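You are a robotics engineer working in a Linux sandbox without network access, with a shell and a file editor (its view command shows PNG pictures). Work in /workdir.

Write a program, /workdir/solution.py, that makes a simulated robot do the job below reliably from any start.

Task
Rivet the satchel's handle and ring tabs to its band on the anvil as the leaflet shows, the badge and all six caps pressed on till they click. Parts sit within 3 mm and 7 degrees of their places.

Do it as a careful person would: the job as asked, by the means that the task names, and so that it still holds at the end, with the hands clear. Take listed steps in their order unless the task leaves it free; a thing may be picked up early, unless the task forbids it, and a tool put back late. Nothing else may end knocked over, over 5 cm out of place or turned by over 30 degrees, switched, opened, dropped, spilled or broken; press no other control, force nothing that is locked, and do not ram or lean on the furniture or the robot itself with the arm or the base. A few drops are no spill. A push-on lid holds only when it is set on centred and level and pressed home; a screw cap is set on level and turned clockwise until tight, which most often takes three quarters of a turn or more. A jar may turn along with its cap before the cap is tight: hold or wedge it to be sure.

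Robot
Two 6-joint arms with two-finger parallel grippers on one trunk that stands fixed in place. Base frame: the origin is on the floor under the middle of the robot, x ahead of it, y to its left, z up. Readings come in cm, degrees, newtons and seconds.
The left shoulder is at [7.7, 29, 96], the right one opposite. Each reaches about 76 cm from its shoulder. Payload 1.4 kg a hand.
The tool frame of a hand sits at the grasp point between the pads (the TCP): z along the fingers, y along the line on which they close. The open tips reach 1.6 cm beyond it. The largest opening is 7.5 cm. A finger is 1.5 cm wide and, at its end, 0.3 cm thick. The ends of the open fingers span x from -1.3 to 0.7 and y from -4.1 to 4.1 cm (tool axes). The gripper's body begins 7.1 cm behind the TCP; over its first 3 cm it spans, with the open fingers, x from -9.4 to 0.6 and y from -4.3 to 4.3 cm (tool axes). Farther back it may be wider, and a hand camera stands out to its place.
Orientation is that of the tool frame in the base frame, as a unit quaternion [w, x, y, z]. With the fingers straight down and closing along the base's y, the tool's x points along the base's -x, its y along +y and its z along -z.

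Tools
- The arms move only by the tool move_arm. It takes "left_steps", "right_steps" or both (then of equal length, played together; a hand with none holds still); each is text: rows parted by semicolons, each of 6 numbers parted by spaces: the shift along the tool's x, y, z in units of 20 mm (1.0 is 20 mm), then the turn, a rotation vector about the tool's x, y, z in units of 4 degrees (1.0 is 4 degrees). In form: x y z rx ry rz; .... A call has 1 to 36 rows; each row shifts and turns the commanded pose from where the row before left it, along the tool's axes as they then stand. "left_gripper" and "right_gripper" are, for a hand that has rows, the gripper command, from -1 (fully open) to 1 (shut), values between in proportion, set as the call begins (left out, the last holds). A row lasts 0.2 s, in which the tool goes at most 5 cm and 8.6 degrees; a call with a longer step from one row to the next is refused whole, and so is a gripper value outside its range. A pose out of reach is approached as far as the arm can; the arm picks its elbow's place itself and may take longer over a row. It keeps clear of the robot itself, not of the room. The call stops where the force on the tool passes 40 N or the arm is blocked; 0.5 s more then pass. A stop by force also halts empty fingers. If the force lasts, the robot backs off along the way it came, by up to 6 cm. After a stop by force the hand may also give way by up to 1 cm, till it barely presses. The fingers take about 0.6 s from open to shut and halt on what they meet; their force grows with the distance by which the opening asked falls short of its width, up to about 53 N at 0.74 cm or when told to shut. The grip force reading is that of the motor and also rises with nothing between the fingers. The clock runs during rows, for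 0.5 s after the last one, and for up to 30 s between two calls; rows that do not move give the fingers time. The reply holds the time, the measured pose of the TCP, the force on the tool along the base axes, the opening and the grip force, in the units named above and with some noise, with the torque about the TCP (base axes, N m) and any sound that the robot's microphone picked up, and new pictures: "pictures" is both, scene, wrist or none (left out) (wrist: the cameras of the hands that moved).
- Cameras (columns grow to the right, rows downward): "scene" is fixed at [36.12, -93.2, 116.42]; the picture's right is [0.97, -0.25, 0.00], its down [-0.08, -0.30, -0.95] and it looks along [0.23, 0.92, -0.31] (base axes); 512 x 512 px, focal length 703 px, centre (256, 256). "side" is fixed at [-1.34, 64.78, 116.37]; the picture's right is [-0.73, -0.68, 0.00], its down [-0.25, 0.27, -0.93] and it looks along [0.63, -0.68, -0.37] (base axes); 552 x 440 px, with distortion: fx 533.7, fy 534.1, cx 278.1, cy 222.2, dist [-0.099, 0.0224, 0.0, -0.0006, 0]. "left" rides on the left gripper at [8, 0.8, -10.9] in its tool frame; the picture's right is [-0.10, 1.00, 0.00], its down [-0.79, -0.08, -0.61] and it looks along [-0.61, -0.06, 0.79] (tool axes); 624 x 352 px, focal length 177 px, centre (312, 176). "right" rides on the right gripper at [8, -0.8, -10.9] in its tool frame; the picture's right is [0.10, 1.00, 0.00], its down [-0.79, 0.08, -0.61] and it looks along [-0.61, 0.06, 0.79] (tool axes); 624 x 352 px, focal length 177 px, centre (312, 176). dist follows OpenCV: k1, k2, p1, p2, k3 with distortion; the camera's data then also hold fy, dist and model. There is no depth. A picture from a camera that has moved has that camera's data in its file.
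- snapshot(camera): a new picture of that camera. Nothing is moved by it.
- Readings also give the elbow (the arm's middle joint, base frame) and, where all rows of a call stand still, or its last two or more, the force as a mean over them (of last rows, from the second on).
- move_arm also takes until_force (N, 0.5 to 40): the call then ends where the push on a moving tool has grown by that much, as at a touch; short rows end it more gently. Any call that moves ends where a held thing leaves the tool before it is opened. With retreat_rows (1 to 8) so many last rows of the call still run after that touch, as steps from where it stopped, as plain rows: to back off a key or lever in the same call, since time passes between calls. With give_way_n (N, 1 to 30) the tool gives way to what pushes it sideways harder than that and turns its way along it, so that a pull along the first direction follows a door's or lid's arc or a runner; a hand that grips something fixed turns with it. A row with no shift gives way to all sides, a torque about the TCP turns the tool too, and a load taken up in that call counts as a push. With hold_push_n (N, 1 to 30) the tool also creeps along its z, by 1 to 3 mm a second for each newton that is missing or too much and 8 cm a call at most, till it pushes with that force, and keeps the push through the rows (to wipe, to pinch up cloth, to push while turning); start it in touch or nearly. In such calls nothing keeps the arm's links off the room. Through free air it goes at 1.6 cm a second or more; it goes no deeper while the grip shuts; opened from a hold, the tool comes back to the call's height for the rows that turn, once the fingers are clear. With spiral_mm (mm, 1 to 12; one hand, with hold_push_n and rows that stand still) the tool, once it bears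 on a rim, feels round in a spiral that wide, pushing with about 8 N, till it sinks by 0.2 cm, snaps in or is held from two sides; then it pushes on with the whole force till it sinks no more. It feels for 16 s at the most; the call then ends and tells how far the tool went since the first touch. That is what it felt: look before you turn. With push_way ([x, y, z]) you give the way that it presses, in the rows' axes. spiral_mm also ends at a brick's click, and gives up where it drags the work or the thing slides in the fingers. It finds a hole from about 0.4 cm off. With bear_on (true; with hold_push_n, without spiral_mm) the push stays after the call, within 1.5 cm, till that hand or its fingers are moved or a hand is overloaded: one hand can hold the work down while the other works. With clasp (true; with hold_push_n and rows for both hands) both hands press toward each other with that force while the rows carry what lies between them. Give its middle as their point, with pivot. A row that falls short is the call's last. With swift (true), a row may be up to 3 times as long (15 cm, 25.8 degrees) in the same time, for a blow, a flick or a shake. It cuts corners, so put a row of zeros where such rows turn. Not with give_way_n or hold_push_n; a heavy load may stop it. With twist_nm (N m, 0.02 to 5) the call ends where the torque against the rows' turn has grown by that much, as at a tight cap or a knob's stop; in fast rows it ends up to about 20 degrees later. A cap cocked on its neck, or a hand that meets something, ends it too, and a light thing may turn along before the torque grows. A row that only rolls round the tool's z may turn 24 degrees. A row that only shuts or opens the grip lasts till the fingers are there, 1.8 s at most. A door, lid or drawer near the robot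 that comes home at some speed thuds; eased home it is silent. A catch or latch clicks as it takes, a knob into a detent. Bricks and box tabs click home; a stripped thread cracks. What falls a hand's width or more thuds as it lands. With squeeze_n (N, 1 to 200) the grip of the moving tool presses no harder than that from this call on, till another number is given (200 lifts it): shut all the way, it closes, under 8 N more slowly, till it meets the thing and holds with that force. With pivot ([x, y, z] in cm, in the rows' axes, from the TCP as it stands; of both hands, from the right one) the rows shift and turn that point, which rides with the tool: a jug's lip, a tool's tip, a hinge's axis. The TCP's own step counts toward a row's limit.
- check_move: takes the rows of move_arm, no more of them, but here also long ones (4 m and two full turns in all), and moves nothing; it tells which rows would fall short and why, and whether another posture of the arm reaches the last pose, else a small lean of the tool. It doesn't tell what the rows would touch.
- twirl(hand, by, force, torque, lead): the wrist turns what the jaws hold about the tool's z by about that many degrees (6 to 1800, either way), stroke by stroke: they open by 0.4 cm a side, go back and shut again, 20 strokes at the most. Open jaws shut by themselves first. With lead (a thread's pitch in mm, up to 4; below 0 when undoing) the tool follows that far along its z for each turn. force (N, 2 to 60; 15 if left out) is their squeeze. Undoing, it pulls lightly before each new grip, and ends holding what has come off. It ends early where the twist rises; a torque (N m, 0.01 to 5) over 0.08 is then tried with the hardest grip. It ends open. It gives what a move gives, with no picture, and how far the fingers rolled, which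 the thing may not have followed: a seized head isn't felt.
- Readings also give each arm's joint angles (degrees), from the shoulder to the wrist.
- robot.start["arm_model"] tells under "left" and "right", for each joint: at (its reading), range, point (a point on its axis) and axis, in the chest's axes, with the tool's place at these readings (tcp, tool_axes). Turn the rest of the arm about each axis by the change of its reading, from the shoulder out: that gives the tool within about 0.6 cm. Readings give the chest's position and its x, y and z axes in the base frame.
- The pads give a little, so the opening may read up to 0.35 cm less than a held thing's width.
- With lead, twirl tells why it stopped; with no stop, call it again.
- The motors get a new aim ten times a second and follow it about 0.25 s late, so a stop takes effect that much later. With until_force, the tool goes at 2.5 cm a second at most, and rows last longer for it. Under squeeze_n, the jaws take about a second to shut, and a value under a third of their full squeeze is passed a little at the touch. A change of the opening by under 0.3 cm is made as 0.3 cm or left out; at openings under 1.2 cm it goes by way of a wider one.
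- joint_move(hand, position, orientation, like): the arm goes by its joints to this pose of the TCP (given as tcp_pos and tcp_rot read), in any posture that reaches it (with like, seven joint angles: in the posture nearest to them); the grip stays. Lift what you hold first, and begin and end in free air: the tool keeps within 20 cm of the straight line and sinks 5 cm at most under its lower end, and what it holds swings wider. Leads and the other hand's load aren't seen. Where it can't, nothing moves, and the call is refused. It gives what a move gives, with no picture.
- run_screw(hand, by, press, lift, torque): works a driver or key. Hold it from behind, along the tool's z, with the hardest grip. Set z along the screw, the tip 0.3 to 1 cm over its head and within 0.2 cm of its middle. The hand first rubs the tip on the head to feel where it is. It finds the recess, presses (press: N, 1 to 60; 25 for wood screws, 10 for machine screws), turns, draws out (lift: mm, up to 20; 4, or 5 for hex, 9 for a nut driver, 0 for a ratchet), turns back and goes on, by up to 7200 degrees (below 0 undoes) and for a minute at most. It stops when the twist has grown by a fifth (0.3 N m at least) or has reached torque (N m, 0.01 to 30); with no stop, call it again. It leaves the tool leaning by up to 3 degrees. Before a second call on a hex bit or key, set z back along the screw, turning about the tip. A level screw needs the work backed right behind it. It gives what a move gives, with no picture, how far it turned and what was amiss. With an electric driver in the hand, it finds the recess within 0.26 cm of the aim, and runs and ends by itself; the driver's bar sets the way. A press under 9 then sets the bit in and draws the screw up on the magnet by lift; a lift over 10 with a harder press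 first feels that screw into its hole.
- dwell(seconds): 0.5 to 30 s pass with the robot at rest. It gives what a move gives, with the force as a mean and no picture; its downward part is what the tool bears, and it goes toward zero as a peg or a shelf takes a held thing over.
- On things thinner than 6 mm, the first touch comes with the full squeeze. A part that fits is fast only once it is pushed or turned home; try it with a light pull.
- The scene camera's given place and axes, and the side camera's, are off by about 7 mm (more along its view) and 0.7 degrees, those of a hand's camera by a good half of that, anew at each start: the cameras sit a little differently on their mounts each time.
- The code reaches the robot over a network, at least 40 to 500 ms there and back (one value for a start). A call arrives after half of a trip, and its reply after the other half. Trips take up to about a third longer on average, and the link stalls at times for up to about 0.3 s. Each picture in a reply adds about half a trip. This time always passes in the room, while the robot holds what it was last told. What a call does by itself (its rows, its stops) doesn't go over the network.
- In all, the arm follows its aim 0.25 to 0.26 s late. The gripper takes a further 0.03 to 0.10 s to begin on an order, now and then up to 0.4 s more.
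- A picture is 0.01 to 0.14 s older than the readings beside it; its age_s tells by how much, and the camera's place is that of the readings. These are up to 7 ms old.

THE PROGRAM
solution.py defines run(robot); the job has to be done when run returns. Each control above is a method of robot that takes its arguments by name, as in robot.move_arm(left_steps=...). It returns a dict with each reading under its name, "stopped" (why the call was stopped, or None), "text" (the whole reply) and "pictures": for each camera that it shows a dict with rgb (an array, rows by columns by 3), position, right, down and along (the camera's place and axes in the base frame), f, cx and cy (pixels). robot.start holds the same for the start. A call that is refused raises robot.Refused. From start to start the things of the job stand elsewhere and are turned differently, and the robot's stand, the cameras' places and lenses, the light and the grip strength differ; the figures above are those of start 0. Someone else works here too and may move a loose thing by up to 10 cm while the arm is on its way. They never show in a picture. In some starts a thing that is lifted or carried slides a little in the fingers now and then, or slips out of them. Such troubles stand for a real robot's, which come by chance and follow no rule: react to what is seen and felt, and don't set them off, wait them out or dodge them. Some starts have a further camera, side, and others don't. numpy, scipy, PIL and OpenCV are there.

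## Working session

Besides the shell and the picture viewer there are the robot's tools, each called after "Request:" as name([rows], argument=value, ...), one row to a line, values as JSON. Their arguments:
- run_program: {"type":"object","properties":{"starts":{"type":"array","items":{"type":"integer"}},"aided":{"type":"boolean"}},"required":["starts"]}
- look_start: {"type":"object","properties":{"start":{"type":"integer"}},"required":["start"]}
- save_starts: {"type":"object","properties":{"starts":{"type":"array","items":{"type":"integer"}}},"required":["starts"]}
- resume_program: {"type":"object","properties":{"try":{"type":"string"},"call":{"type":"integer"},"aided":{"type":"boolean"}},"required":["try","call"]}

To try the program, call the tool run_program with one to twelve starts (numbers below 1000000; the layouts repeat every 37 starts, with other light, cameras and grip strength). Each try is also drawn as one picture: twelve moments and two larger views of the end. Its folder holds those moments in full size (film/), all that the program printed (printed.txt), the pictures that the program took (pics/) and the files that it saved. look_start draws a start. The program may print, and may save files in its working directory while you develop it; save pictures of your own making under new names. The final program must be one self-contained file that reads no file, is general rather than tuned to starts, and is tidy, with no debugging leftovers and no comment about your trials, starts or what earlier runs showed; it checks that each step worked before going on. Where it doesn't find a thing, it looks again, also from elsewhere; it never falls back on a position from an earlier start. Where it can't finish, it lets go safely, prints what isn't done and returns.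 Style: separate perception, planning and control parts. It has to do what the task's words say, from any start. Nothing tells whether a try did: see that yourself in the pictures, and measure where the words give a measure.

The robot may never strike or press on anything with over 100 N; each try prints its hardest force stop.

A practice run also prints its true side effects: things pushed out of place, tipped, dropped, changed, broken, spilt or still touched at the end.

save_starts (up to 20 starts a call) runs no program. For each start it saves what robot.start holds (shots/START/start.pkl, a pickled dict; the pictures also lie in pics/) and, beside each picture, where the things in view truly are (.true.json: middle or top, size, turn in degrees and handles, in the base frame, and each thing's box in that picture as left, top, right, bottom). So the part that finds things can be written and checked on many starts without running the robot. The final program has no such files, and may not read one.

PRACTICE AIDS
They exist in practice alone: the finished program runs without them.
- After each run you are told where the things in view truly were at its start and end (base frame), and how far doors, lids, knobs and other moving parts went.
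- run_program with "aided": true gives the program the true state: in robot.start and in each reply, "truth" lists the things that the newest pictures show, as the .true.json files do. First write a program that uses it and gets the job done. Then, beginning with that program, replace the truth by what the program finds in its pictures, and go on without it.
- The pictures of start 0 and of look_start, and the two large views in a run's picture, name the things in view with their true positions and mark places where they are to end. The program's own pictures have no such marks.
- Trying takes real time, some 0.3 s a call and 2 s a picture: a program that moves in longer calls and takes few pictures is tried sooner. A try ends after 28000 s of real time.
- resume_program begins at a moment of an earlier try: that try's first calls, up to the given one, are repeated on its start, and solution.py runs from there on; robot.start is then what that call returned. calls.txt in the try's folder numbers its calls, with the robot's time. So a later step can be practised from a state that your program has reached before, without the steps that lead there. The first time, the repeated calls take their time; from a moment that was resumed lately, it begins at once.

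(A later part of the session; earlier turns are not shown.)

View /workdir/tmp/m0.png

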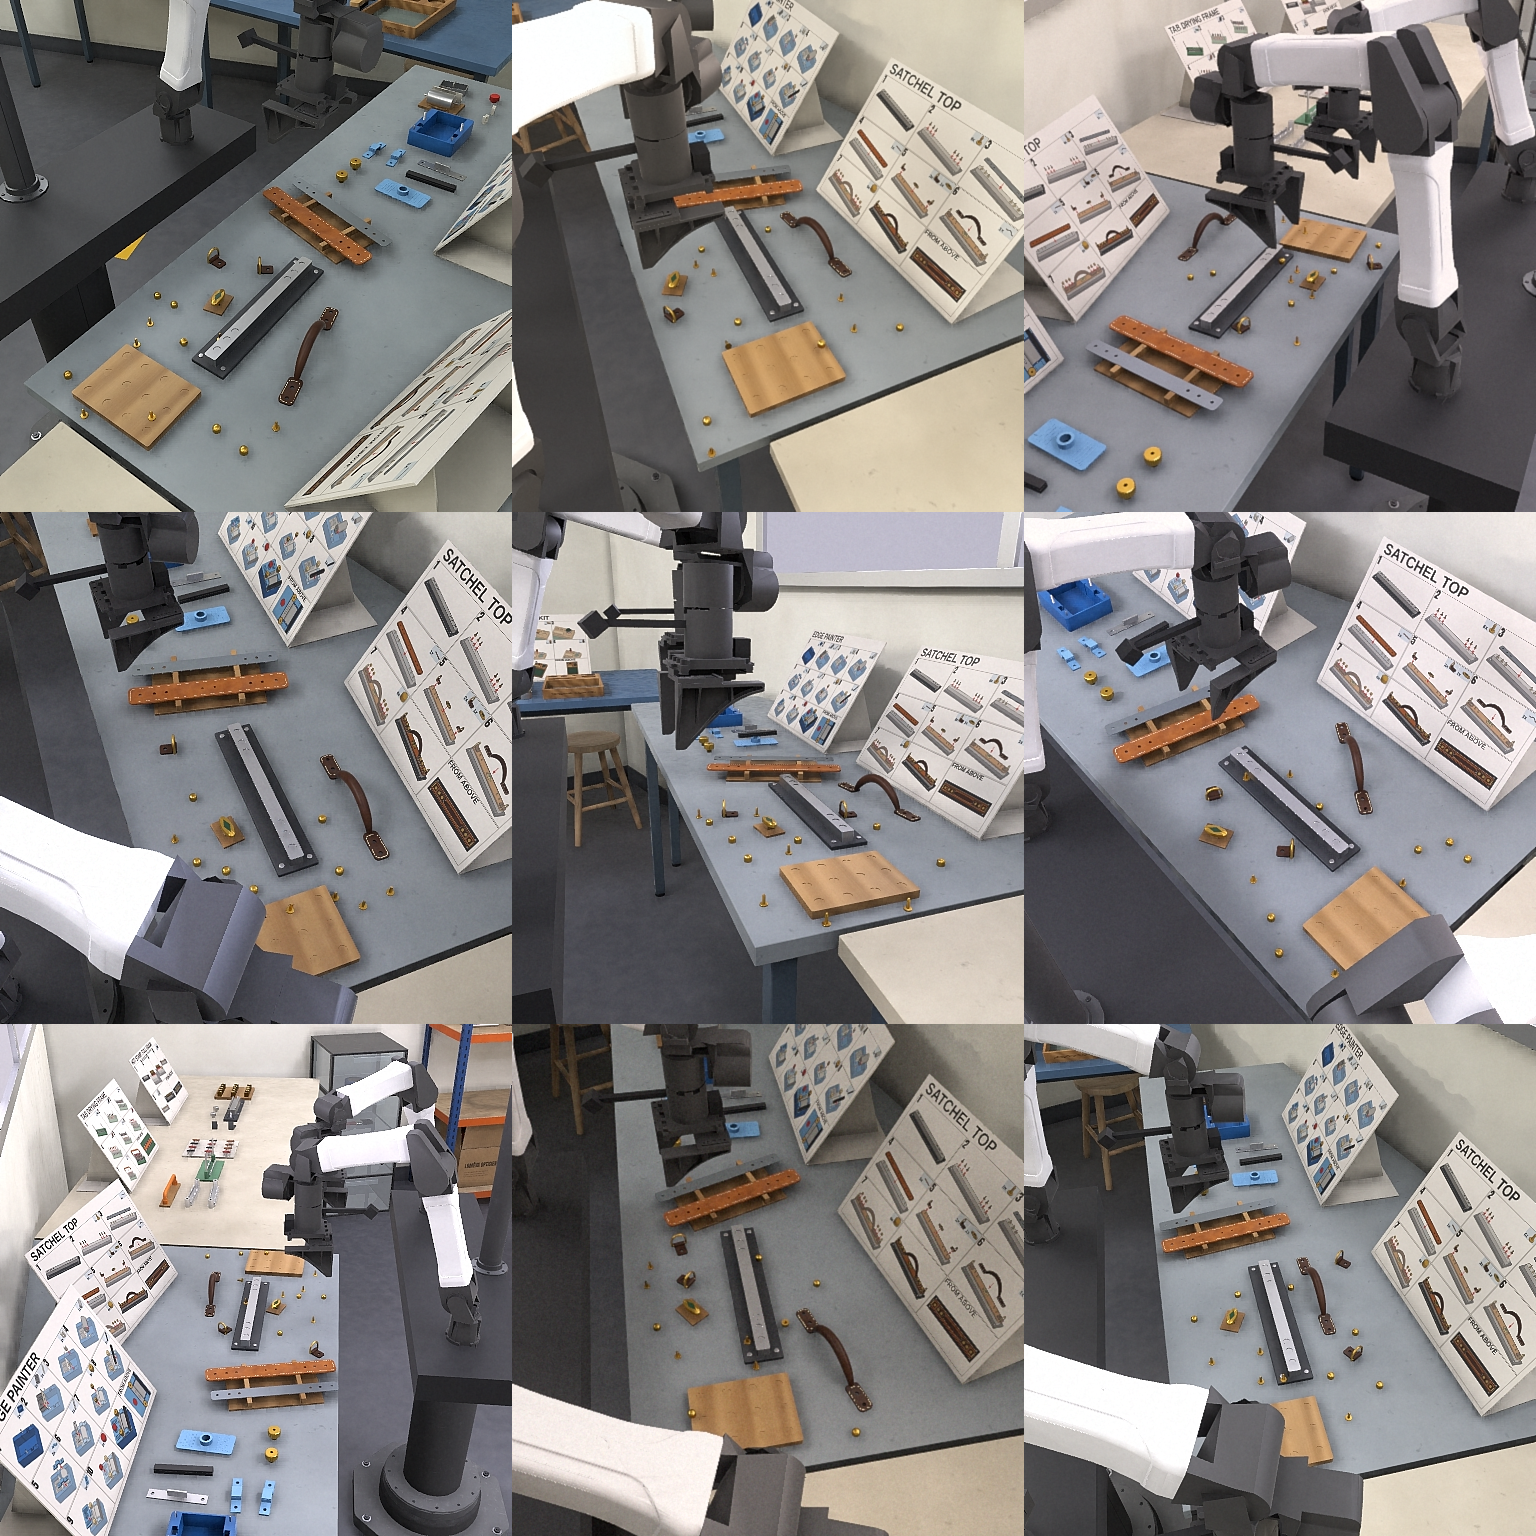

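```bash
cd /workdir; cat > tmp/lay2.py <<'E'
import json,glob,pickle
import numpy as np
allp={}
for s in range(37):
    th={}
    for f in glob.glob(f'shots/{s}/pics/*.true.json'):
        for t in json.load(open(f))['things']:
            th[(t['name'],tuple(t['centre']))]=t
    odd=[f"{n[6:]}({c[0]:.0f},{c[1]:.0f},{c[2]:.1f} T{t['tilt']})" if n.startswith('rivet') else f"{n}{c} T{t['tilt']}" for (n,c),t in th.items() if t['tilt'] or (n.startswith('rivet') and c[2]>75)]
    cnt={}
    for (n,c),t in th.items():
        cnt[n]=cnt.get(n,0)+1; allp.setdefault(n,[]).append(list(c)+[t['yaw']])
    print(s,cnt.get('rivet post'),cnt.get('rivet cap'),odd)
for n,l in allp.items():
    l=np.array(l); print(n,len(l),l.min(0),l.max(0))
print(np.array(allp['leather handle'])[:,3])
E
python3 tmp/lay2.py; grep == tmp/lay.txt | awk '{print $2,$3,$4,$5,$6}' | cut -d' ' -f2- | sort | uniq -c; python3 -c "
import mujoco; print(mujoco.__version__)"
```

```text
0 6 5 ['post(57,-24,74.4 T105)', 'cap(48,8,74.6 T90)']
1 6 5 ['post(41,-0,75.6 T0)', 'post(42,-18,76.0 T0)', 'cap(36,-4,74.6 T90)']
2 6 5 ['post(36,-7,74.4 T106)']
3 6 5 ['post(46,-14,76.0 T0)', 'cap(45,-2,75.3 T0)']
4 6 5 ['post(44,-27,76.0 T10)']
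5 6 5 []
6 6 5 ['post(41,22,75.6 T0)']
7 5 6 ['post(57,-6,74.4 T105)', 'cap(51,-20,75.7 T0)']
8 6 5 ['post(40,3,75.6 T0)', 'cap(45,20,75.3 T0)', 'cap(47,6,74.5 T180)']
9 6 5 ['post(45,-5,75.6 T0)']
10 6 5 ['post(40,-3,75.6 T0)', 'cap(36,-30,75.7 T0)']
11 6 5 []
12 6 5 ['post(46,-3,75.6 T0)', 'cap(46,3,75.3 T0)']
13 6 5 ['post(40,2,75.6 T0)', 'cap(45,-8,75.3 T0)']
14 6 5 ['cap(50,12,75.3 T0)', 'cap(42,-13,75.7 T0)']
15 2 5 ['cap(52,1,74.5 T153)', 'cap(33,-13,75.7 T0)']
16 6 5 ['post(36,-5,75.6 T0)', 'cap(40,10,75.3 T0)', 'cap(36,1,75.3 T0)']
17 6 5 ['post(46,-11,76.0 T0)']
18 5 6 ['post(30,-15,76.0 T0)', 'cap(33,-22,75.7 T0)']
19 4 6 ['post(38,1,74.4 T105)']
20 5 6 []
21 6 5 ['post(39,-37,76.0 T0)']
22 6 5 ['post(43,-28,76.0 T0)', 'cap(51,-28,74.5 T180)']
23 6 5 ['post(40,9,75.6 T0)', 'post(37,-22,76.0 T0)']
24 6 5 ['post(36,-1,75.6 T0)', 'cap(35,-5,75.3 T0)']
25 2 6 []
26 6 5 []
27 6 5 ['post(55,-33,76.0 T0)']
28 6 5 ['post(37,-27,74.4 T105)']
29 6 5 ['cap(46,17,75.3 T0)']
30 6 5 ['post(40,13,75.6 T0)', 'post(42,-10,76.0 T0)']
31 6 5 ['cap(52,8,74.5 T180)', 'cap(49,-10,75.7 T0)']
32 6 5 ['post(54,4,75.6 T0)', 'post(50,-22,76.0 T0)', 'cap(57,-21,75.7 T0)', 'cap(55,-3,75.3 T0)', 'cap(54,13,75.3 T0)']
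33 5 6 []
34 6 5 ['post(36,-7,75.6 T0)', 'cap(36,-16,75.3 T0)']
35 6 5 ['post(53,-11,74.4 T106)', 'post(47,-32,76.0 T0)', 'post(45,-22,74.4 T105)']
36 5 6 ['post(43,-14,76.0 T0)']
stiffening strip 37 [ 31.3  21.3  76.1 -44. ] [71.3 44.6 76.1 18. ]
leather band 37 [ 30.   14.6  76.2 -44. ] [66.7 38.  76.2 18. ]
rivet post 207 [  19.6  -38.4   74.4 -179. ] [ 71.3  27.9  76.  180. ]
leather handle 37 [  43.5  -17.6   76.7 -108. ] [ 72.9  13.7  76.7 110. ]
ring tab 74 [  20.6  -31.5   75.5 -177. ] [ 69.3  46.8  75.5 175. ]
rivet cap 192 [  19.2  -36.4   74.5 -178. ] [ 69.   21.6  75.7 176. ]
oval badge 3 [  27.3   -4.    75.6 -141. ] [ 48.4  -1.7  75.6 -69. ]
strap rest 1 [ 40.1  33.3  75.  -86. ] [ 40.1  33.3  75.  -86. ]
badge rest 2 [  38.5   -4.    74.7 -141. ] [ 48.4  -1.7  74.7 -69. ]
rivet block 1 [ 41.  -15.3  74.6 -90. ] [ 41.  -15.3  74.6 -90. ]
comb shelf 1 [  24.4  -64.    75.4 -132. ] [  24.4  -64.    75.4 -132. ]
[  72.  -79.   99.   89.   90.  102.   58.   94.  -74.  -89.  110.  -90.
  -97.   93.  -83.  -95.  101.   87.  -87.  -90.  100.  -27.   65.  -42.
  -81.   39.  -90. -108.   84. -103. -103.  -87.  -89.   93.   94.   92.
   94.]
     37 ['scene', 'right', 'left', 'side']
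3.10.0
```

Request:
look_start(start=8)

```text
time_s: 0.0
left_tcp_pos: [31.39, 23.73, 96.31]
left_tcp_rot: [-0.001, 0.0, 1.0, -0.006]
left_ft_force: [0.0, 0.3, -1.0]
left_ft_torque: [0.01, -0.04, -0.03]
left_grip_width: 7.5
left_grasp_force: 0.1
left_joint angles: [11.5, 7.1, 0.0, 100.9, 72.0, 89.3, 11.5]
left_elbow: [11.21, 28.91, 122.19]
right_tcp_pos: [29.56, -40.39, 96.0]
right_tcp_rot: [-0.003, 0.0, 1.0, -0.006]
right_ft_force: [0.2, 0.0, 0.2]
right_ft_torque: [0.01, -0.01, -0.01]
right_grip_width: 7.5
right_grasp_force: 0.1
right_joint angles: [-20.0, 6.0, 0.0, 102.9, 71.2, 90.7, -19.9]
right_elbow: [10.4, -31.6, 122.3]
chest position: [-0.02, 0.01, 95.99]
chest axes: [[1.0, -0.0004, 0.0], [0.0004, 1.0, 0.0], [0.0, 0.0, 1.0]]
pictures: runs/003_start8/pics/000_scene.png, runs/003_start8/pics/000_right.png, runs/003_start8/pics/000_left.png, runs/003_start8/pics/000_side.png
```

```bash
cd /workdir; mkdir -p dev; cat > dev/base.py <<'E'
import numpy as np, pickle, os, sys, time
from scipy.spatial.transform import Rotation as Rot
def q2R(q): return Rot.from_quat([q[1],q[2],q[3],q[0]]).as_matrix()
def down(yaw=0,pitch=0,roll=0):
    return Rot.from_euler('z',yaw,degrees=True).as_matrix()@np.diag([-1.,1,-1])@Rot.from_euler('yx',[pitch,roll],degrees=True).as_matrix()
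LOG=[]
class Arm:
    def __init__(s,robot,h):
        s.r=robot; s.h=h; s.upd(robot.start); s.cp=s.p.copy(); s.cR=s.R.copy()
    def upd(s,o):
        s.o=o; s.p=np.array(o[s.h+'_tcp_pos']); s.R=q2R(o[s.h+'_tcp_rot'])
    def rows(s,p,R,step=3.,ang=7.,n=1):
        d=np.array(p,float)-s.cp; w=Rot.from_matrix(s.cR.T@R).as_rotvec()
        n=int(max(n,np.ceil(np.linalg.norm(d)/step),np.ceil(np.degrees(np.linalg.norm(w))/ang)))
        out=[]
        for i in range(n):
            out.append(list(s.cR.T@d/n/2)+list(np.degrees(w)/n/4))
            s.cR=s.cR@Rot.from_rotvec(w/n).as_matrix()
        s.cp=np.array(p,float)
        return out
    def send(s,rows,grip=None,**kw):
        a={s.h+'_steps':';'.join(' '.join('%.5f'%v for v in r) for r in rows)}
        if grip is not None: a[s.h+'_gripper']=grip
        o=s.r.move_arm(**a,**kw); s.upd(o)
        LOG.append(dict(h=s.h,cp=s.cp.copy(),cR=s.cR.copy(),o=o,kw=kw,grip=grip))
        return o
    def go(s,p,R,grip=None,step=3.,n=1,hold=0,**kw):
        return s.send(s.rows(p,R,step,n=n)+[[0]*6]*hold,grip,**kw)
    def show(s,tag=''):
        o=s.o;h=s.h
        print(tag,'t',o['time_s'],'cmd',s.cp.round(2),'err',(s.p-s.cp).round(2),'rot',np.degrees(Rot.from_matrix(s.R@s.cR.T).as_rotvec()).round(2),'F',o[h+'_ft_force'],'w',o[h+'_grip_width'],o[h+'_grasp_force'],o['stopped'])
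def save(): pickle.dump(LOG,open('log.pkl','wb'))
E
cat dev/base.py > solution.py; cat >> solution.py <<'E'
def run(robot):
    print(os.getcwd(), os.listdir('.'), [a for a in dir(robot) if not a.startswith('_')])
    print(robot.start.get('truth'))
    a=Arm(robot,'right'); l=Arm(robot,'left')
    l.go([25,38,100],down()); l.show()
    for p,R in [([42,-12,96],down()),([50,-12,88],down()),([52,-12,81],down()),([52,-3,81],down()),([52,-3,81],down(45)),([52,-6,81],down(90)),([58,-10,88],down(0,-30)),([66,-10,90],down(0,-20))]:
        o=a.go(p,R,pictures='wrist'); a.show()
        o=a.go(p,R); a.show('   again')
    print(o['text'])
    print(o.keys())
    save()
E
```

```text
(no output)
```

Request:
run_program(starts=[0], aided=true)

```text
start 0: the program ran to its end; ended at 27 s after 17 calls; force stops 0; side effects: none; picture: runs/004_start0/film.png
truly, at the start (base frame, cm): stiffening strip middle [53.3, 29.8, 76.1], turned 10.0 degrees; leather band middle [54.5, 23.2, 76.2], turned 10.0 degrees; rivet post middle [62.4, -20.1, 74.8], turned 134.0 degrees; rivet post middle [44.4, -18.9, 74.8], turned -88.0 degrees; rivet post middle [56.7, -24.3, 74.4], turned -106.0 degrees; rivet post middle [60.8, -13.7, 74.8], turned -179.0 degrees; rivet post middle [34.7, -8.2, 74.8], turned 99.0 degrees; rivet post middle [66.5, -17.4, 74.8], turned -147.0 degrees; leather handle middle [69.7, 3.1, 76.7], turned 72.0 degrees; ring tab middle [39.9, 12.7, 75.5], turned -160.0 degrees; ring tab middle [57.7, 5.5, 75.5], turned 96.0 degrees; rivet cap middle [69.0, -24.1, 74.5], turned -178.0 degrees; rivet cap middle [48.4, 8.0, 74.6], turned -87.0 degrees; rivet cap middle [33.7, -24.8, 74.5], turned -141.0 degrees; rivet cap middle [47.6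, 2.9, 74.5], turned 72.0 degrees; rivet cap middle [61.2, -6.9, 74.5], turned -24.0 degrees
truly, at the end (base frame, cm): stiffening strip middle [53.3, 29.8, 76.1], turned 10.0 degrees; leather band middle [54.5, 23.2, 76.2], turned 10.0 degrees; rivet post middle [62.4, -20.1, 74.8], turned 134.0 degrees; rivet post middle [44.4, -18.9, 74.8], turned -88.0 degrees; rivet post middle [56.7, -24.3, 74.4], turned -106.0 degrees; rivet post middle [60.8, -13.7, 74.8], turned -179.0 degrees; rivet post middle [34.7, -8.2, 74.8], turned 99.0 degrees; rivet post middle [66.5, -17.4, 74.8], turned -147.0 degrees; leather handle middle [69.7, 3.1, 76.7], turned 72.0 degrees; ring tab middle [39.9, 12.7, 75.5], turned -160.0 degrees; ring tab middle [57.7, 5.5, 75.5], turned 96.0 degrees; rivet cap middle [69.0, -24.1, 74.5], turned -178.0 degrees; rivet cap middle [48.4, 8.0, 74.6], turned -87.0 degrees; rivet cap middle [33.7, -24.8, 74.5], turned -141.0 degrees; rivet cap middle [47.6, 2.9, 74.5], turned 72.0 degrees; rivet cap middle [61.2, -6.9, 74.5], turned -24.0 degrees
51 0.0 None
 t 13.2 cmd [52. -3. 81.] err [-1.4  -7.12  1.48] rot [ 0.57 -0.69 -0.11] F [0.7, -0.4, -1.2] w 7.51 0.1 None
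   again t 14.2 cmd [52. -3. 81.] err [-1.4  -7.13  1.48] rot [ 0.57 -0.69 -0.11] F [-0.3, 0.2, -0.2] w 7.51 0.1 None
 t 15.6 cmd [52. -3. 81.] err [-1.71 -7.28  1.32] rot [  0.44  -0.45 -32.48] F [0.2, 0.0, 0.2] w 7.51 0.0 None
   again t 16.7 cmd [52. -3. 81.] err [-1.71 -7.28  1.33] rot [  0.44  -0.45 -32.48] F [-0.6, 0.6, 1.2] w 7.51 0.0 None
 t 18.8 cmd [52. -6. 81.] err [-3.4  -6.8   0.87] rot [  0.    -0.33 -32.2 ] F [2.6, 1.9, 0.0] w 7.51 0.1 None
   again t 19.9 cmd [52. -6. 81.] err [-3.49 -6.83  0.86] rot [ -0.08  -0.25 -32.2 ] F [1.3, 0.6, 0.0] w 7.51 0.0 None
 t 23.5 cmd [ 58. -10.  88.] err [-6.59 -9.33  0.84] rot [  0.05  -0.12 -31.59] F [-1.7, -0.1, -0.3] w 7.51 0.1 None
   again t 24.6 cmd [ 58. -10.  88.] err [-6.6  -9.31  0.85] rot [  0.05  -0.12 -31.59] F [1.0, -0.4, -0.7] w 7.51 0.0 None
 t 26.2 cmd [ 66. -10.  90.] err [ -7.75 -13.57   1.42] rot [  0.17  -0.98 -32.41] F [2.9, 0.2, 0.5] w 7.51 0.1 None
   again t 27.3 cmd [ 66. -10.  90.] err [ -7.79 -13.51   1.35] rot [  0.15  -0.84 -32.27] F [-1.2, 1.0, 0.6] w 7.51 0.0 None
time_s: 27.3
left_tcp_pos: [24.95, 38.22, 100.09]
left_tcp_rot: [0.001, -0.001, 1.0, 0.001]
left_ft_force: [-0.4, -0.1, -0.4]
left_mean force: [0.25, -0.07, -0.07]
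left_ft_torque: [0.01, -0.02, 0.01]
left_grip_width: 7.51
left_grasp_force: 0.1
left_joint angles: [-19.4, -5.3, 0.0, 104.9, 80.3, 90.1, -19.2]
left_elbow: [5.61, 29.91, 122.29]
right_tcp_pos: [58.21, -23.51, 91.35]
right_tcp_rot: [0.174, 0.274, 0.945, -0.047]
right_ft_force: [-1.2, 1.0, 0.6]
right_mean force: [0.11, -0.12, 0.19]
right_ft_torque: [-0.01, 0.02, -0.04]
right_grip_width: 7.51
right_grasp_force: 0.0
right_joint angles: [8.2, 58.9, 0.0, 31.2, 73.6, 103.0, 38.7]
right_elbow: [30.4, -26.49, 109.61]
right joints allow a turn about the tool's z of: [80.0, -20.0]
chest position: [-0.02, 0.0, 96.01]
chest axes: [[1.0, 0.0, 0.0], [0.0, 1.0, 0.0], [0.0, 0.0, 1.0]]
dict_keys(['stopped', 'text', 'time_s', 'left_tcp_pos', 'left_tcp_rot', 'left_ft_force', 'left_mean force', 'left_ft_torque', 'left_grip_width', 'left_grasp_force', 'left_joint angles', 'left_elbow', 'right_tcp_pos', 'right_tcp_rot', 'right_ft_force', 'right_mean force', 'right_ft_torque', 'right_grip_width', 'right_grasp_force', 'right_joint angles', 'right_elbow', "right joints allow a turn about the tool's z of", 'chest position', 'chest axes', 'truth', 'pictures'])
```

```bash
cd /workdir; ls -R runs/004_start0 | head -60; head -c 5000 runs/004_start0/printed.txt | cut -c1-400; cat runs/004_start0/calls.txt | cut -c1-250
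```

```text
runs/004_start0:
calls.txt
film
film.png
log.pkl
pics
printed.txt
solution.py

runs/004_start0/film:
00_0s.png
01_0s.png
02_6s.png
03_6s.png
04_11s.png
05_11s.png
06_17s.png
07_17s.png
08_23s.png
09_23s.png
10_27s.png
11_27s.png

runs/004_start0/pics:
000_left.json
000_left.png
000_right.json
000_right.png
000_scene.json
000_scene.png
000_side.json
000_side.png
002_right.json
002_right.png
005_right.json
005_right.png
007_right.json
007_right.png
010_right.json
010_right.png
012_right.json
012_right.png
015_right.json
015_right.png
017_right.json
017_right.png
020_right.json
020_right.png
/workdir/runs/004_start0 ['.link', 'solution.py', 'printed.txt', 'pics'] ['Refused', 'start']
[{'name': 'stiffening strip', 'centre': [53.3, 29.8, 76.1], 'size': [26.8, 2.8, 0.2], 'yaw': 10.0, 'tilt': 0, 'foot_top_z': [76.0, 76.1]}, {'name': 'leather band', 'centre': [54.5, 23.2, 76.2], 'size': [28.4, 4.0, 0.3], 'yaw': 10.0, 'tilt': 0, 'foot_top_z': [76.0, 76.3]}, {'name': 'rivet post', 'centre': [62.4, -20.1, 74.8], 'size': [1.1, 1.1, 1.6], 'yaw': 134.0, 'tilt': 0, 'foot_top_z': [74.0, 75
 t 2.6 cmd [ 25.  38. 100.] err [-0.04  0.2   0.03] rot [ 0.34 -0.11  0.11] F [-1.1, -0.5, -1.0] w 7.51 0.1 None
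 t 6.0 cmd [ 42. -12.  96.] err [0.07 0.11 0.01] rot [ 0.46 -0.34 -0.  ] F [1.1, -1.0, 0.4] w 7.51 0.0 None
   again t 7.0 cmd [ 42. -12.  96.] err [0.05 0.07 0.04] rot [ 0.46 -0.23 -0.  ] F [-0.4, -0.5, 0.1] w 7.51 0.0 None
 t 8.6 cmd [ 50. -12.  88.] err [-1.47  0.24  1.5 ] rot [ 0.46 -0.34 -0.23] F [-1.3, -0.6, -0.5] w 7.51 0.0 None
   again t 9.6 cmd [ 50. -12.  88.] err [-1.46  0.24  1.51] rot [ 0.46 -0.34 -0.23] F [-1.0, -0.8, -0.5] w 7.51 0.0 None
 t 11.0 cmd [ 52. -12.  81.] err [-1.59  0.13  1.58] rot [ 0.34 -0.   -0.11] F [-3.1, -0.8, -0.5] w 7.51 0.0 None
   again t 12.2 cmd [ 52. -12.  81.] err [-1.59  0.15  1.61] rot [ 0.34 -0.   -0.11] F [-0.5, 0.4, 0.0] w 7.51 0.0 None
 t 13.2 cmd [52. -3. 81.] err [-1.4  -7.12  1.48] rot [ 0.57 -0.69 -0.11] F [0.7, -0.4, -1.2] w 7.51 0.1 None
   again t 14.2 cmd [52. -3. 81.] err [-1.4  -7.13  1.48] rot [ 0.57 -0.69 -0.11] F [-0.3, 0.2, -0.2] w 7.51 0.1 None
 t 15.6 cmd [52. -3. 81.] err [-1.71 -7.28  1.32] rot [  0.44  -0.45 -32.48] F [0.2, 0.0, 0.2] w 7.51 0.0 None
   again t 16.7 cmd [52. -3. 81.] err [-1.71 -7.28  1.33] rot [  0.44  -0.45 -32.48] F [-0.6, 0.6, 1.2] w 7.51 0.0 None
 t 18.8 cmd [52. -6. 81.] err [-3.4  -6.8   0.87] rot [  0.    -0.33 -32.2 ] F [2.6, 1.9, 0.0] w 7.51 0.1 None
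   again t 19.9 cmd [52. -6. 81.] err [-3.49 -6.83  0.86] rot [ -0.08  -0.25 -32.2 ] F [1.3, 0.6, 0.0] w 7.51 0.0 None
 t 23.5 cmd [ 58. -10.  88.] err [-6.59 -9.33  0.84] rot [  0.05  -0.12 -31.59] F [-1.7, -0.1, -0.3] w 7.51 0.1 None
   again t 24.6 cmd [ 58. -10.  88.] err [-6.6  -9.31  0.85] rot [  0.05  -0.12 -31.59] F [1.0, -0.4, -0.7] w 7.51 0.0 None
 t 26.2 cmd [ 66. -10.  90.] err [ -7.75 -13.57   1.42] rot [  0.17  -0.98 -32.41] F [2.9, 0.2, 0.5] w 7.51 0.1 None
   again t 27.3 cmd [ 66. -10.  90.] err [ -7.79 -13.51   1.35] rot [  0.15  -0.84 -32.27] F [-1.2, 1.0, 0.6] w 7.51 0.0 None
time_s: 27.3
left_tcp_pos: [24.95, 38.22, 100.09]
left_tcp_rot: [0.001, -0.001, 1.0, 0.001]
left_ft_force: [-0.4, -0.1, -0.4]
left_mean force: [0.25, -0.07, -0.07]
left_ft_torque: [0.01, -0.02, 0.01]
left_grip_width: 7.51
left_grasp_force: 0.1
left_joint angles: [-19.4, -5.3, 0.0, 104.9, 80.3, 90.1, -19.2]
left_elbow: [5.61, 29.91, 122.29]
right_tcp_pos: [58.21, -23.51, 91.35]
right_tcp_rot: [0.174, 0.274, 0.945, -0.047]
right_ft_force: [-1.2, 1.0, 0.6]
right_mean force: [0.11, -0.12, 0.19]
right_ft_torque: [-0.01, 0.02, -0.04]
right_grip_width: 7.51
right_grasp_force: 0.0
right_joint angles: [8.2, 58.9, 0.0, 31.2, 73.6, 103.0, 38.7]
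right_elbow: [30.4, -26.49, 109.61]
right joints allow a turn about the tool's z of: [80.0, -20.0]
chest position: [-0.02, 0.0, 96.01]
chest axes: [[1.0, 0.0, 0
1 2.6 s move_arm
2 6.0 s move_arm
3 7.0 s move_arm
4 8.6 s move_arm
5 9.6 s move_arm
6 11.0 s move_arm
7 12.2 s move_arm
8 13.2 s move_arm
9 14.2 s move_arm
10 15.6 s move_arm
11 16.7 s move_arm
12 18.8 s move_arm
13 19.9 s move_arm
14 23.5 s move_arm
15 24.6 s move_arm
16 26.2 s move_arm
17 27.3 s move_arm
```

```bash
cd /workdir; cat > dev/mont.py <<'E'
import sys
from PIL import Image, ImageDraw
# usage: mont.py out cols scale x0,y0,x1,y1|- files...
out,cols,sc,box=sys.argv[1],int(sys.argv[2]),float(sys.argv[3]),sys.argv[4]
ims=[]
for f in sys.argv[5:]:
    im=Image.open(f).convert('RGB')
    if box!='-': im=im.crop(tuple(map(int,box.split(','))))
    im=im.resize((int(im.width*sc),int(im.height*sc)),Image.BICUBIC)
    ImageDraw.Draw(im).text((3,3),f.split('/')[-1],fill=(255,255,0))
    ims.append(im)
w=max(i.width for i in ims);h=max(i.height for i in ims)
W=Image.new('RGB',(w*cols,h*((len(ims)+cols-1)//cols)))
for k,i in enumerate(ims): W.paste(i,(w*(k%cols),h*(k//cols)))
W.save(out)
E
python3 dev/mont.py tmp/a.png 2 1.4 - runs/004_start0/pics/0{02,05,07,10,15,20}_right.png
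```

```text
(no output)
```

View /workdir/tmp/a.png

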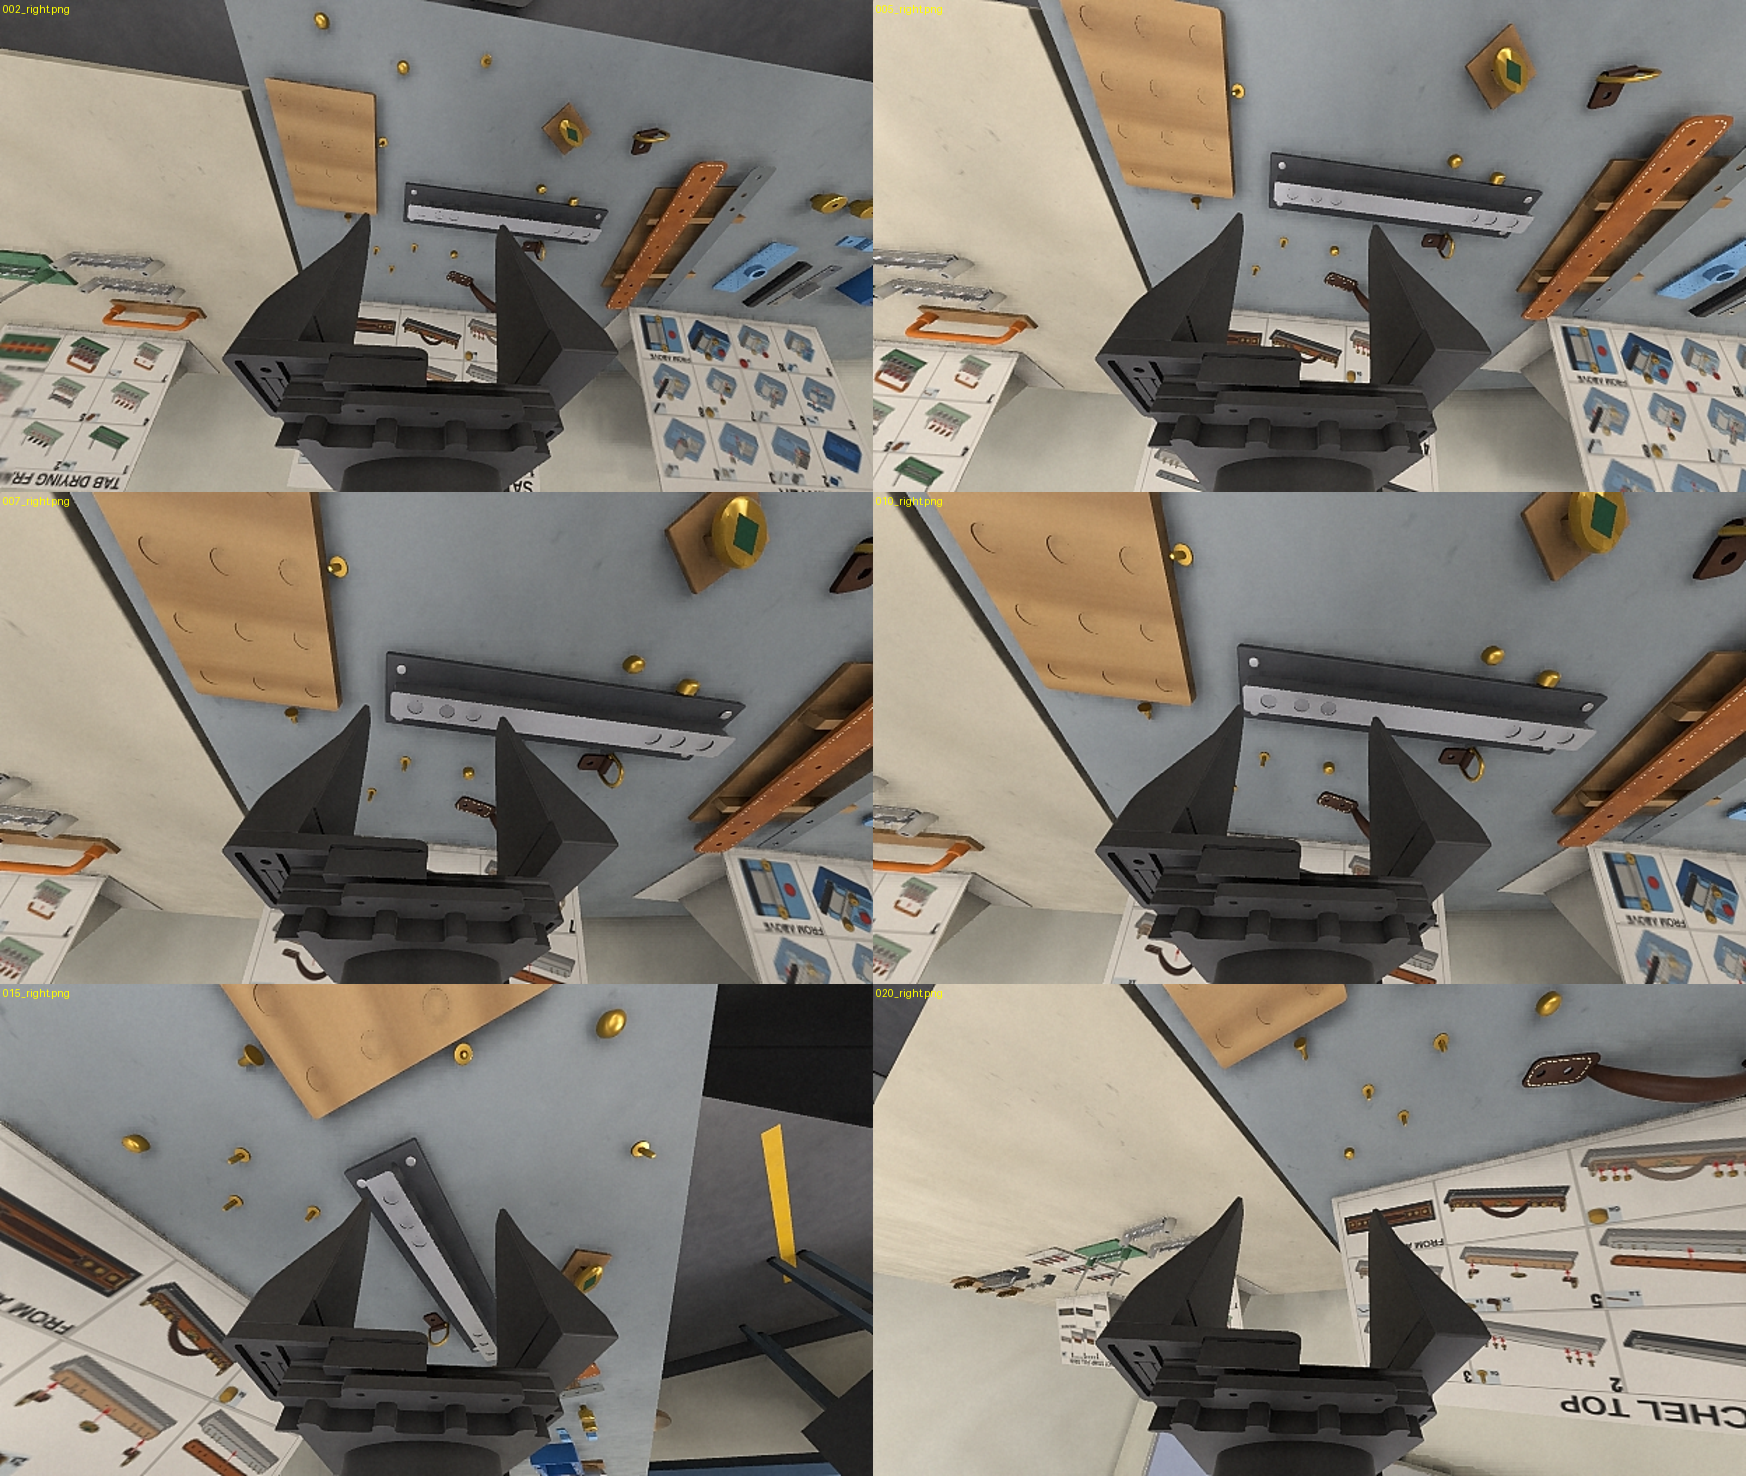

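```bash
cd /workdir; cat > dev/kin.py <<'E'
import numpy as np
from scipy.spatial.transform import Rotation as Rot
def rotv(w): return Rot.from_rotvec(w).as_matrix()
def axrot(a,t):
    x,y,z=a; K=np.array([[0,-z,y],[z,0,-x],[-y,x,0]])
    return np.eye(3)+np.sin(t)*K+(1-np.cos(t))*K@K
class Kin:
    def __init__(s,start,h):
        m=start['arm_model'][h]; k=[0,1,3,4,5,6]
        s.q0=np.array(m['at'])[k]; s.lim=np.array(m['range'])[k]
        s.pt=np.array(m['point'])[k]+start['chest position']; s.ax=np.array(m['axis'])[k]
        s.ax/=np.linalg.norm(s.ax,axis=1)[:,None]
        s.tcp=np.array(m['tcp'])+start['chest position']; s.R0=Rot.from_matrix(np.array(m['tool_axes']).T).as_matrix()
    def fk(s,q,full=False):
        R=np.eye(3);t=np.zeros(3);A=[];P=[]
        for i in range(6):
            A.append(R@s.ax[i]);P.append(R@s.pt[i]+t)
            Ri=axrot(s.ax[i],np.radians(q[i]-s.q0[i]))
            t=t+R@(s.pt[i]-Ri@s.pt[i]); R=R@Ri
        if full: return R@s.tcp+t,R@s.R0,np.array(A),np.array(P)
        return R@s.tcp+t,R@s.R0
E
python3 - <<'E'
import sys; sys.path.insert(0,'dev')
from kin import *; from base import *
st=pickle.load(open('shots/0/start.pkl','rb'))
L=pickle.load(open('runs/004_start0/log.pkl','rb'))
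K={h:Kin(st,h) for h in('left','right')}
np.set_printoptions(precision=3,suppress=True,linewidth=150)
for e in L[::2]:
    h=e['h'];o=e['o'];q=np.array(o[h+'_joint angles'])[[0,1,3,4,5,6]]
    p,R=K[h].fk(q); print(q,p-o[h+'_tcp_pos'],np.degrees(Rot.from_matrix(R@q2R(o[h+'_tcp_rot']).T).as_rotvec()))
for h in K:
    p,R,A,P=K[h].fk([0,0,90,90,90,0],True);print(p,R,A,P,sep='\n')
print(L[3]['o']['text'][-900:]); print(L[7]['o']['text'][-900:])
for s in range(3):
    st=pickle.load(open(f'shots/{s}/start.pkl','rb'))
    for h in K:
        c=st['pictures'][h];R=q2R(st[h+'_tcp_rot']);print(h,R.T@(c['position']-st[h+'_tcp_pos']),R.T@c['right'],R.T@c['down'],R.T@c['along'])
E
```

```text
[-19.1  -5.4 105.2  80.   90.4 -19. ] [-0.015  0.005 -0.026] [ 0.101  0.048 -0.009]
[23.9 40.8 53.7 85.2 89.7 24. ] [-0.038 -0.046 -0.029] [-0.061  0.088 -0.092]
[21.1 63.1 27.9 88.6 89.7 21.3] [-0.061 -0.03  -0.036] [-0.032  0.09   0.037]
[20.3 70.4 29.4 80.2 89.7 20.4] [-0.068 -0.007 -0.026] [-0.061  0.115  0.022]
[22.  75.8 18.6 84.7 89.7 22.1] [-0.053  0.02   0.024] [ 0.044 -0.023  0.024]
[23.  77.2 16.1 86.1 89.9 10.5] [-0.024 -0.015  0.034] [ 0.037  0.042 -0.008]
[ 25.   58.6  54.1  67.3  90.2 -32.8] [-0.037 -0.049 -0.039] [-0.035  0.137  0.009]
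[ 17.4  32.9  84.2  42.  112.2  44.9] [-0.018 -0.027 -0.005] [ 0.007 -0.018 -0.016]
[  8.2  58.9  31.2  73.6 103.   38.7] [-0.008 -0.03   0.035] [ 0.038  0.016 -0.017]
[ 28.081  30.    104.383]
[[-1. -0.  0.]
 [-0.  1. -0.]
 [-0. -0. -1.]]
[[ 0.  0. -1.]
 [-0.  1.  0.]
 [-0.  1.  0.]
 [-0.  1. -0.]
 [ 1.  0.  0.]
 [-0.  0.  1.]]
[[  5.98   30.     91.92 ]
 [  7.978  29.992  96.01 ]
 [  7.982  30.002 122.413]
 [ 32.483  30.002 128.418]
 [ 36.425  30.002 121.016]
 [ 32.479  29.997 117.487]]
[ 28.077 -30.001 104.381]
[[-1. -0. -0.]
 [-0.  1.  0.]
 [ 0.  0. -1.]]
[[ 0.  0.  1.]
 [-0.  1.  0.]
 [-0.  1. -0.]
 [-0.  1. -0.]
 [-1. -0.  0.]
 [-0.  0. -1.]]
[[  5.98  -30.     91.92 ]
 [  7.98  -29.993  96.01 ]
 [  7.985 -29.997 122.409]
 [ 32.485 -29.996 128.403]
 [ 36.433 -30.001 121.012]
 [ 32.484 -29.998 117.473]]
 8.6
left_tcp_pos: [24.94, 38.23, 100.08]
left_tcp_rot: [0.001, -0.001, 1.0, 0.001]
left_ft_force: [-1.9, -0.1, -0.7]
left_ft_torque: [0.04, -0.01, -0.02]
left_grip_width: 7.51
left_grasp_force: 0.2
left_joint angles: [-19.3, -5.3, 0.0, 104.9, 80.3, 90.1, -19.2]
left_elbow: [5.6, 29.79, 122.3]
right_tcp_pos: [48.53, -11.76, 89.5]
right_tcp_rot: [0.003, 0.002, 1.0, 0.004]
right_ft_force: [-1.3, -0.6, -0.5]
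right_ft_torque: [0.0, -0.01, 0.01]
right_grip_width: 7.51
right_grasp_force: 0.0
right_joint angles: [21.1, 63.1, 0.0, 27.9, 88.6, 89.7, 21.3]
right_elbow: [29.81, -20.8, 108.0]
right hand out of reach, approached as far as the arm can: row 4 (row 4: joint 4 at its end (1 is at the shoulder); short by 1.9 cm and 0.0 degrees)
right joints allow a turn about the tool's z of: [100.0, -10.0]
chest position: [-0.02, 0.0, 96.01]
chest axes: [[1.0, 0.0, 0.0], [0.0, 1.0, 0.0], [0.0, 0.0, 1.0]]
_s: 13.2
left_tcp_pos: [24.94, 38.25, 100.08]
left_tcp_rot: [0.001, -0.002, 1.0, 0.001]
left_ft_force: [-0.2, 0.0, 0.0]
left_ft_torque: [-0.01, -0.02, 0.01]
left_grip_width: 7.51
left_grasp_force: 0.0
left_joint angles: [-19.4, -5.3, 0.0, 104.9, 80.3, 90.1, -19.2]
left_elbow: [5.6, 29.79, 122.3]
right_tcp_pos: [50.6, -10.12, 82.48]
right_tcp_rot: [0.006, 0.001, 1.0, 0.005]
right_ft_force: [0.7, -0.4, -1.2]
right_ft_torque: [-0.01, 0.02, 0.01]
right_grip_width: 7.51
right_grasp_force: 0.1
right_joint angles: [22.0, 75.8, 0.0, 18.6, 84.7, 89.7, 22.1]
right_elbow: [31.6, -19.69, 102.51]
right hand out of reach, approached as far as the arm can: row 1 (row 1: joint 4 at its end (1 is at the shoulder); short by 1.0 cm and 0.0 degrees)
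right joints allow a turn about the tool's z of: [90.0, 0.0]
chest position: [-0.02, 0.0, 96.01]
chest axes: [[1.0, 0.0, 0.0], [0.0, 1.0, 0.0], [0.0, 0.0, 1.0]]
left [  8.013   0.741 -10.886] [-0.096  0.995  0.001] [-0.787 -0.076 -0.612] [-0.609 -0.059  0.791]
right [  7.999  -0.735 -10.873] [0.099 0.995 0.001] [-0.787  0.079 -0.612] [-0.609  0.06   0.791]
left [  8.056   0.841 -10.901] [-0.099  0.995  0.001] [-0.787 -0.078 -0.613] [-0.609 -0.062  0.79 ]
right [  7.98   -0.859 -10.852] [0.097 0.995 0.002] [-0.787  0.078 -0.613] [-0.61   0.058  0.79 ]
left [  8.031   0.83  -10.901] [-0.097  0.995  0.001] [-0.788 -0.076 -0.611] [-0.608 -0.06   0.792]
right [  7.978  -0.836 -10.87 ] [0.098 0.995 0.001] [-0.788  0.078 -0.611] [-0.608  0.059  0.792]
```

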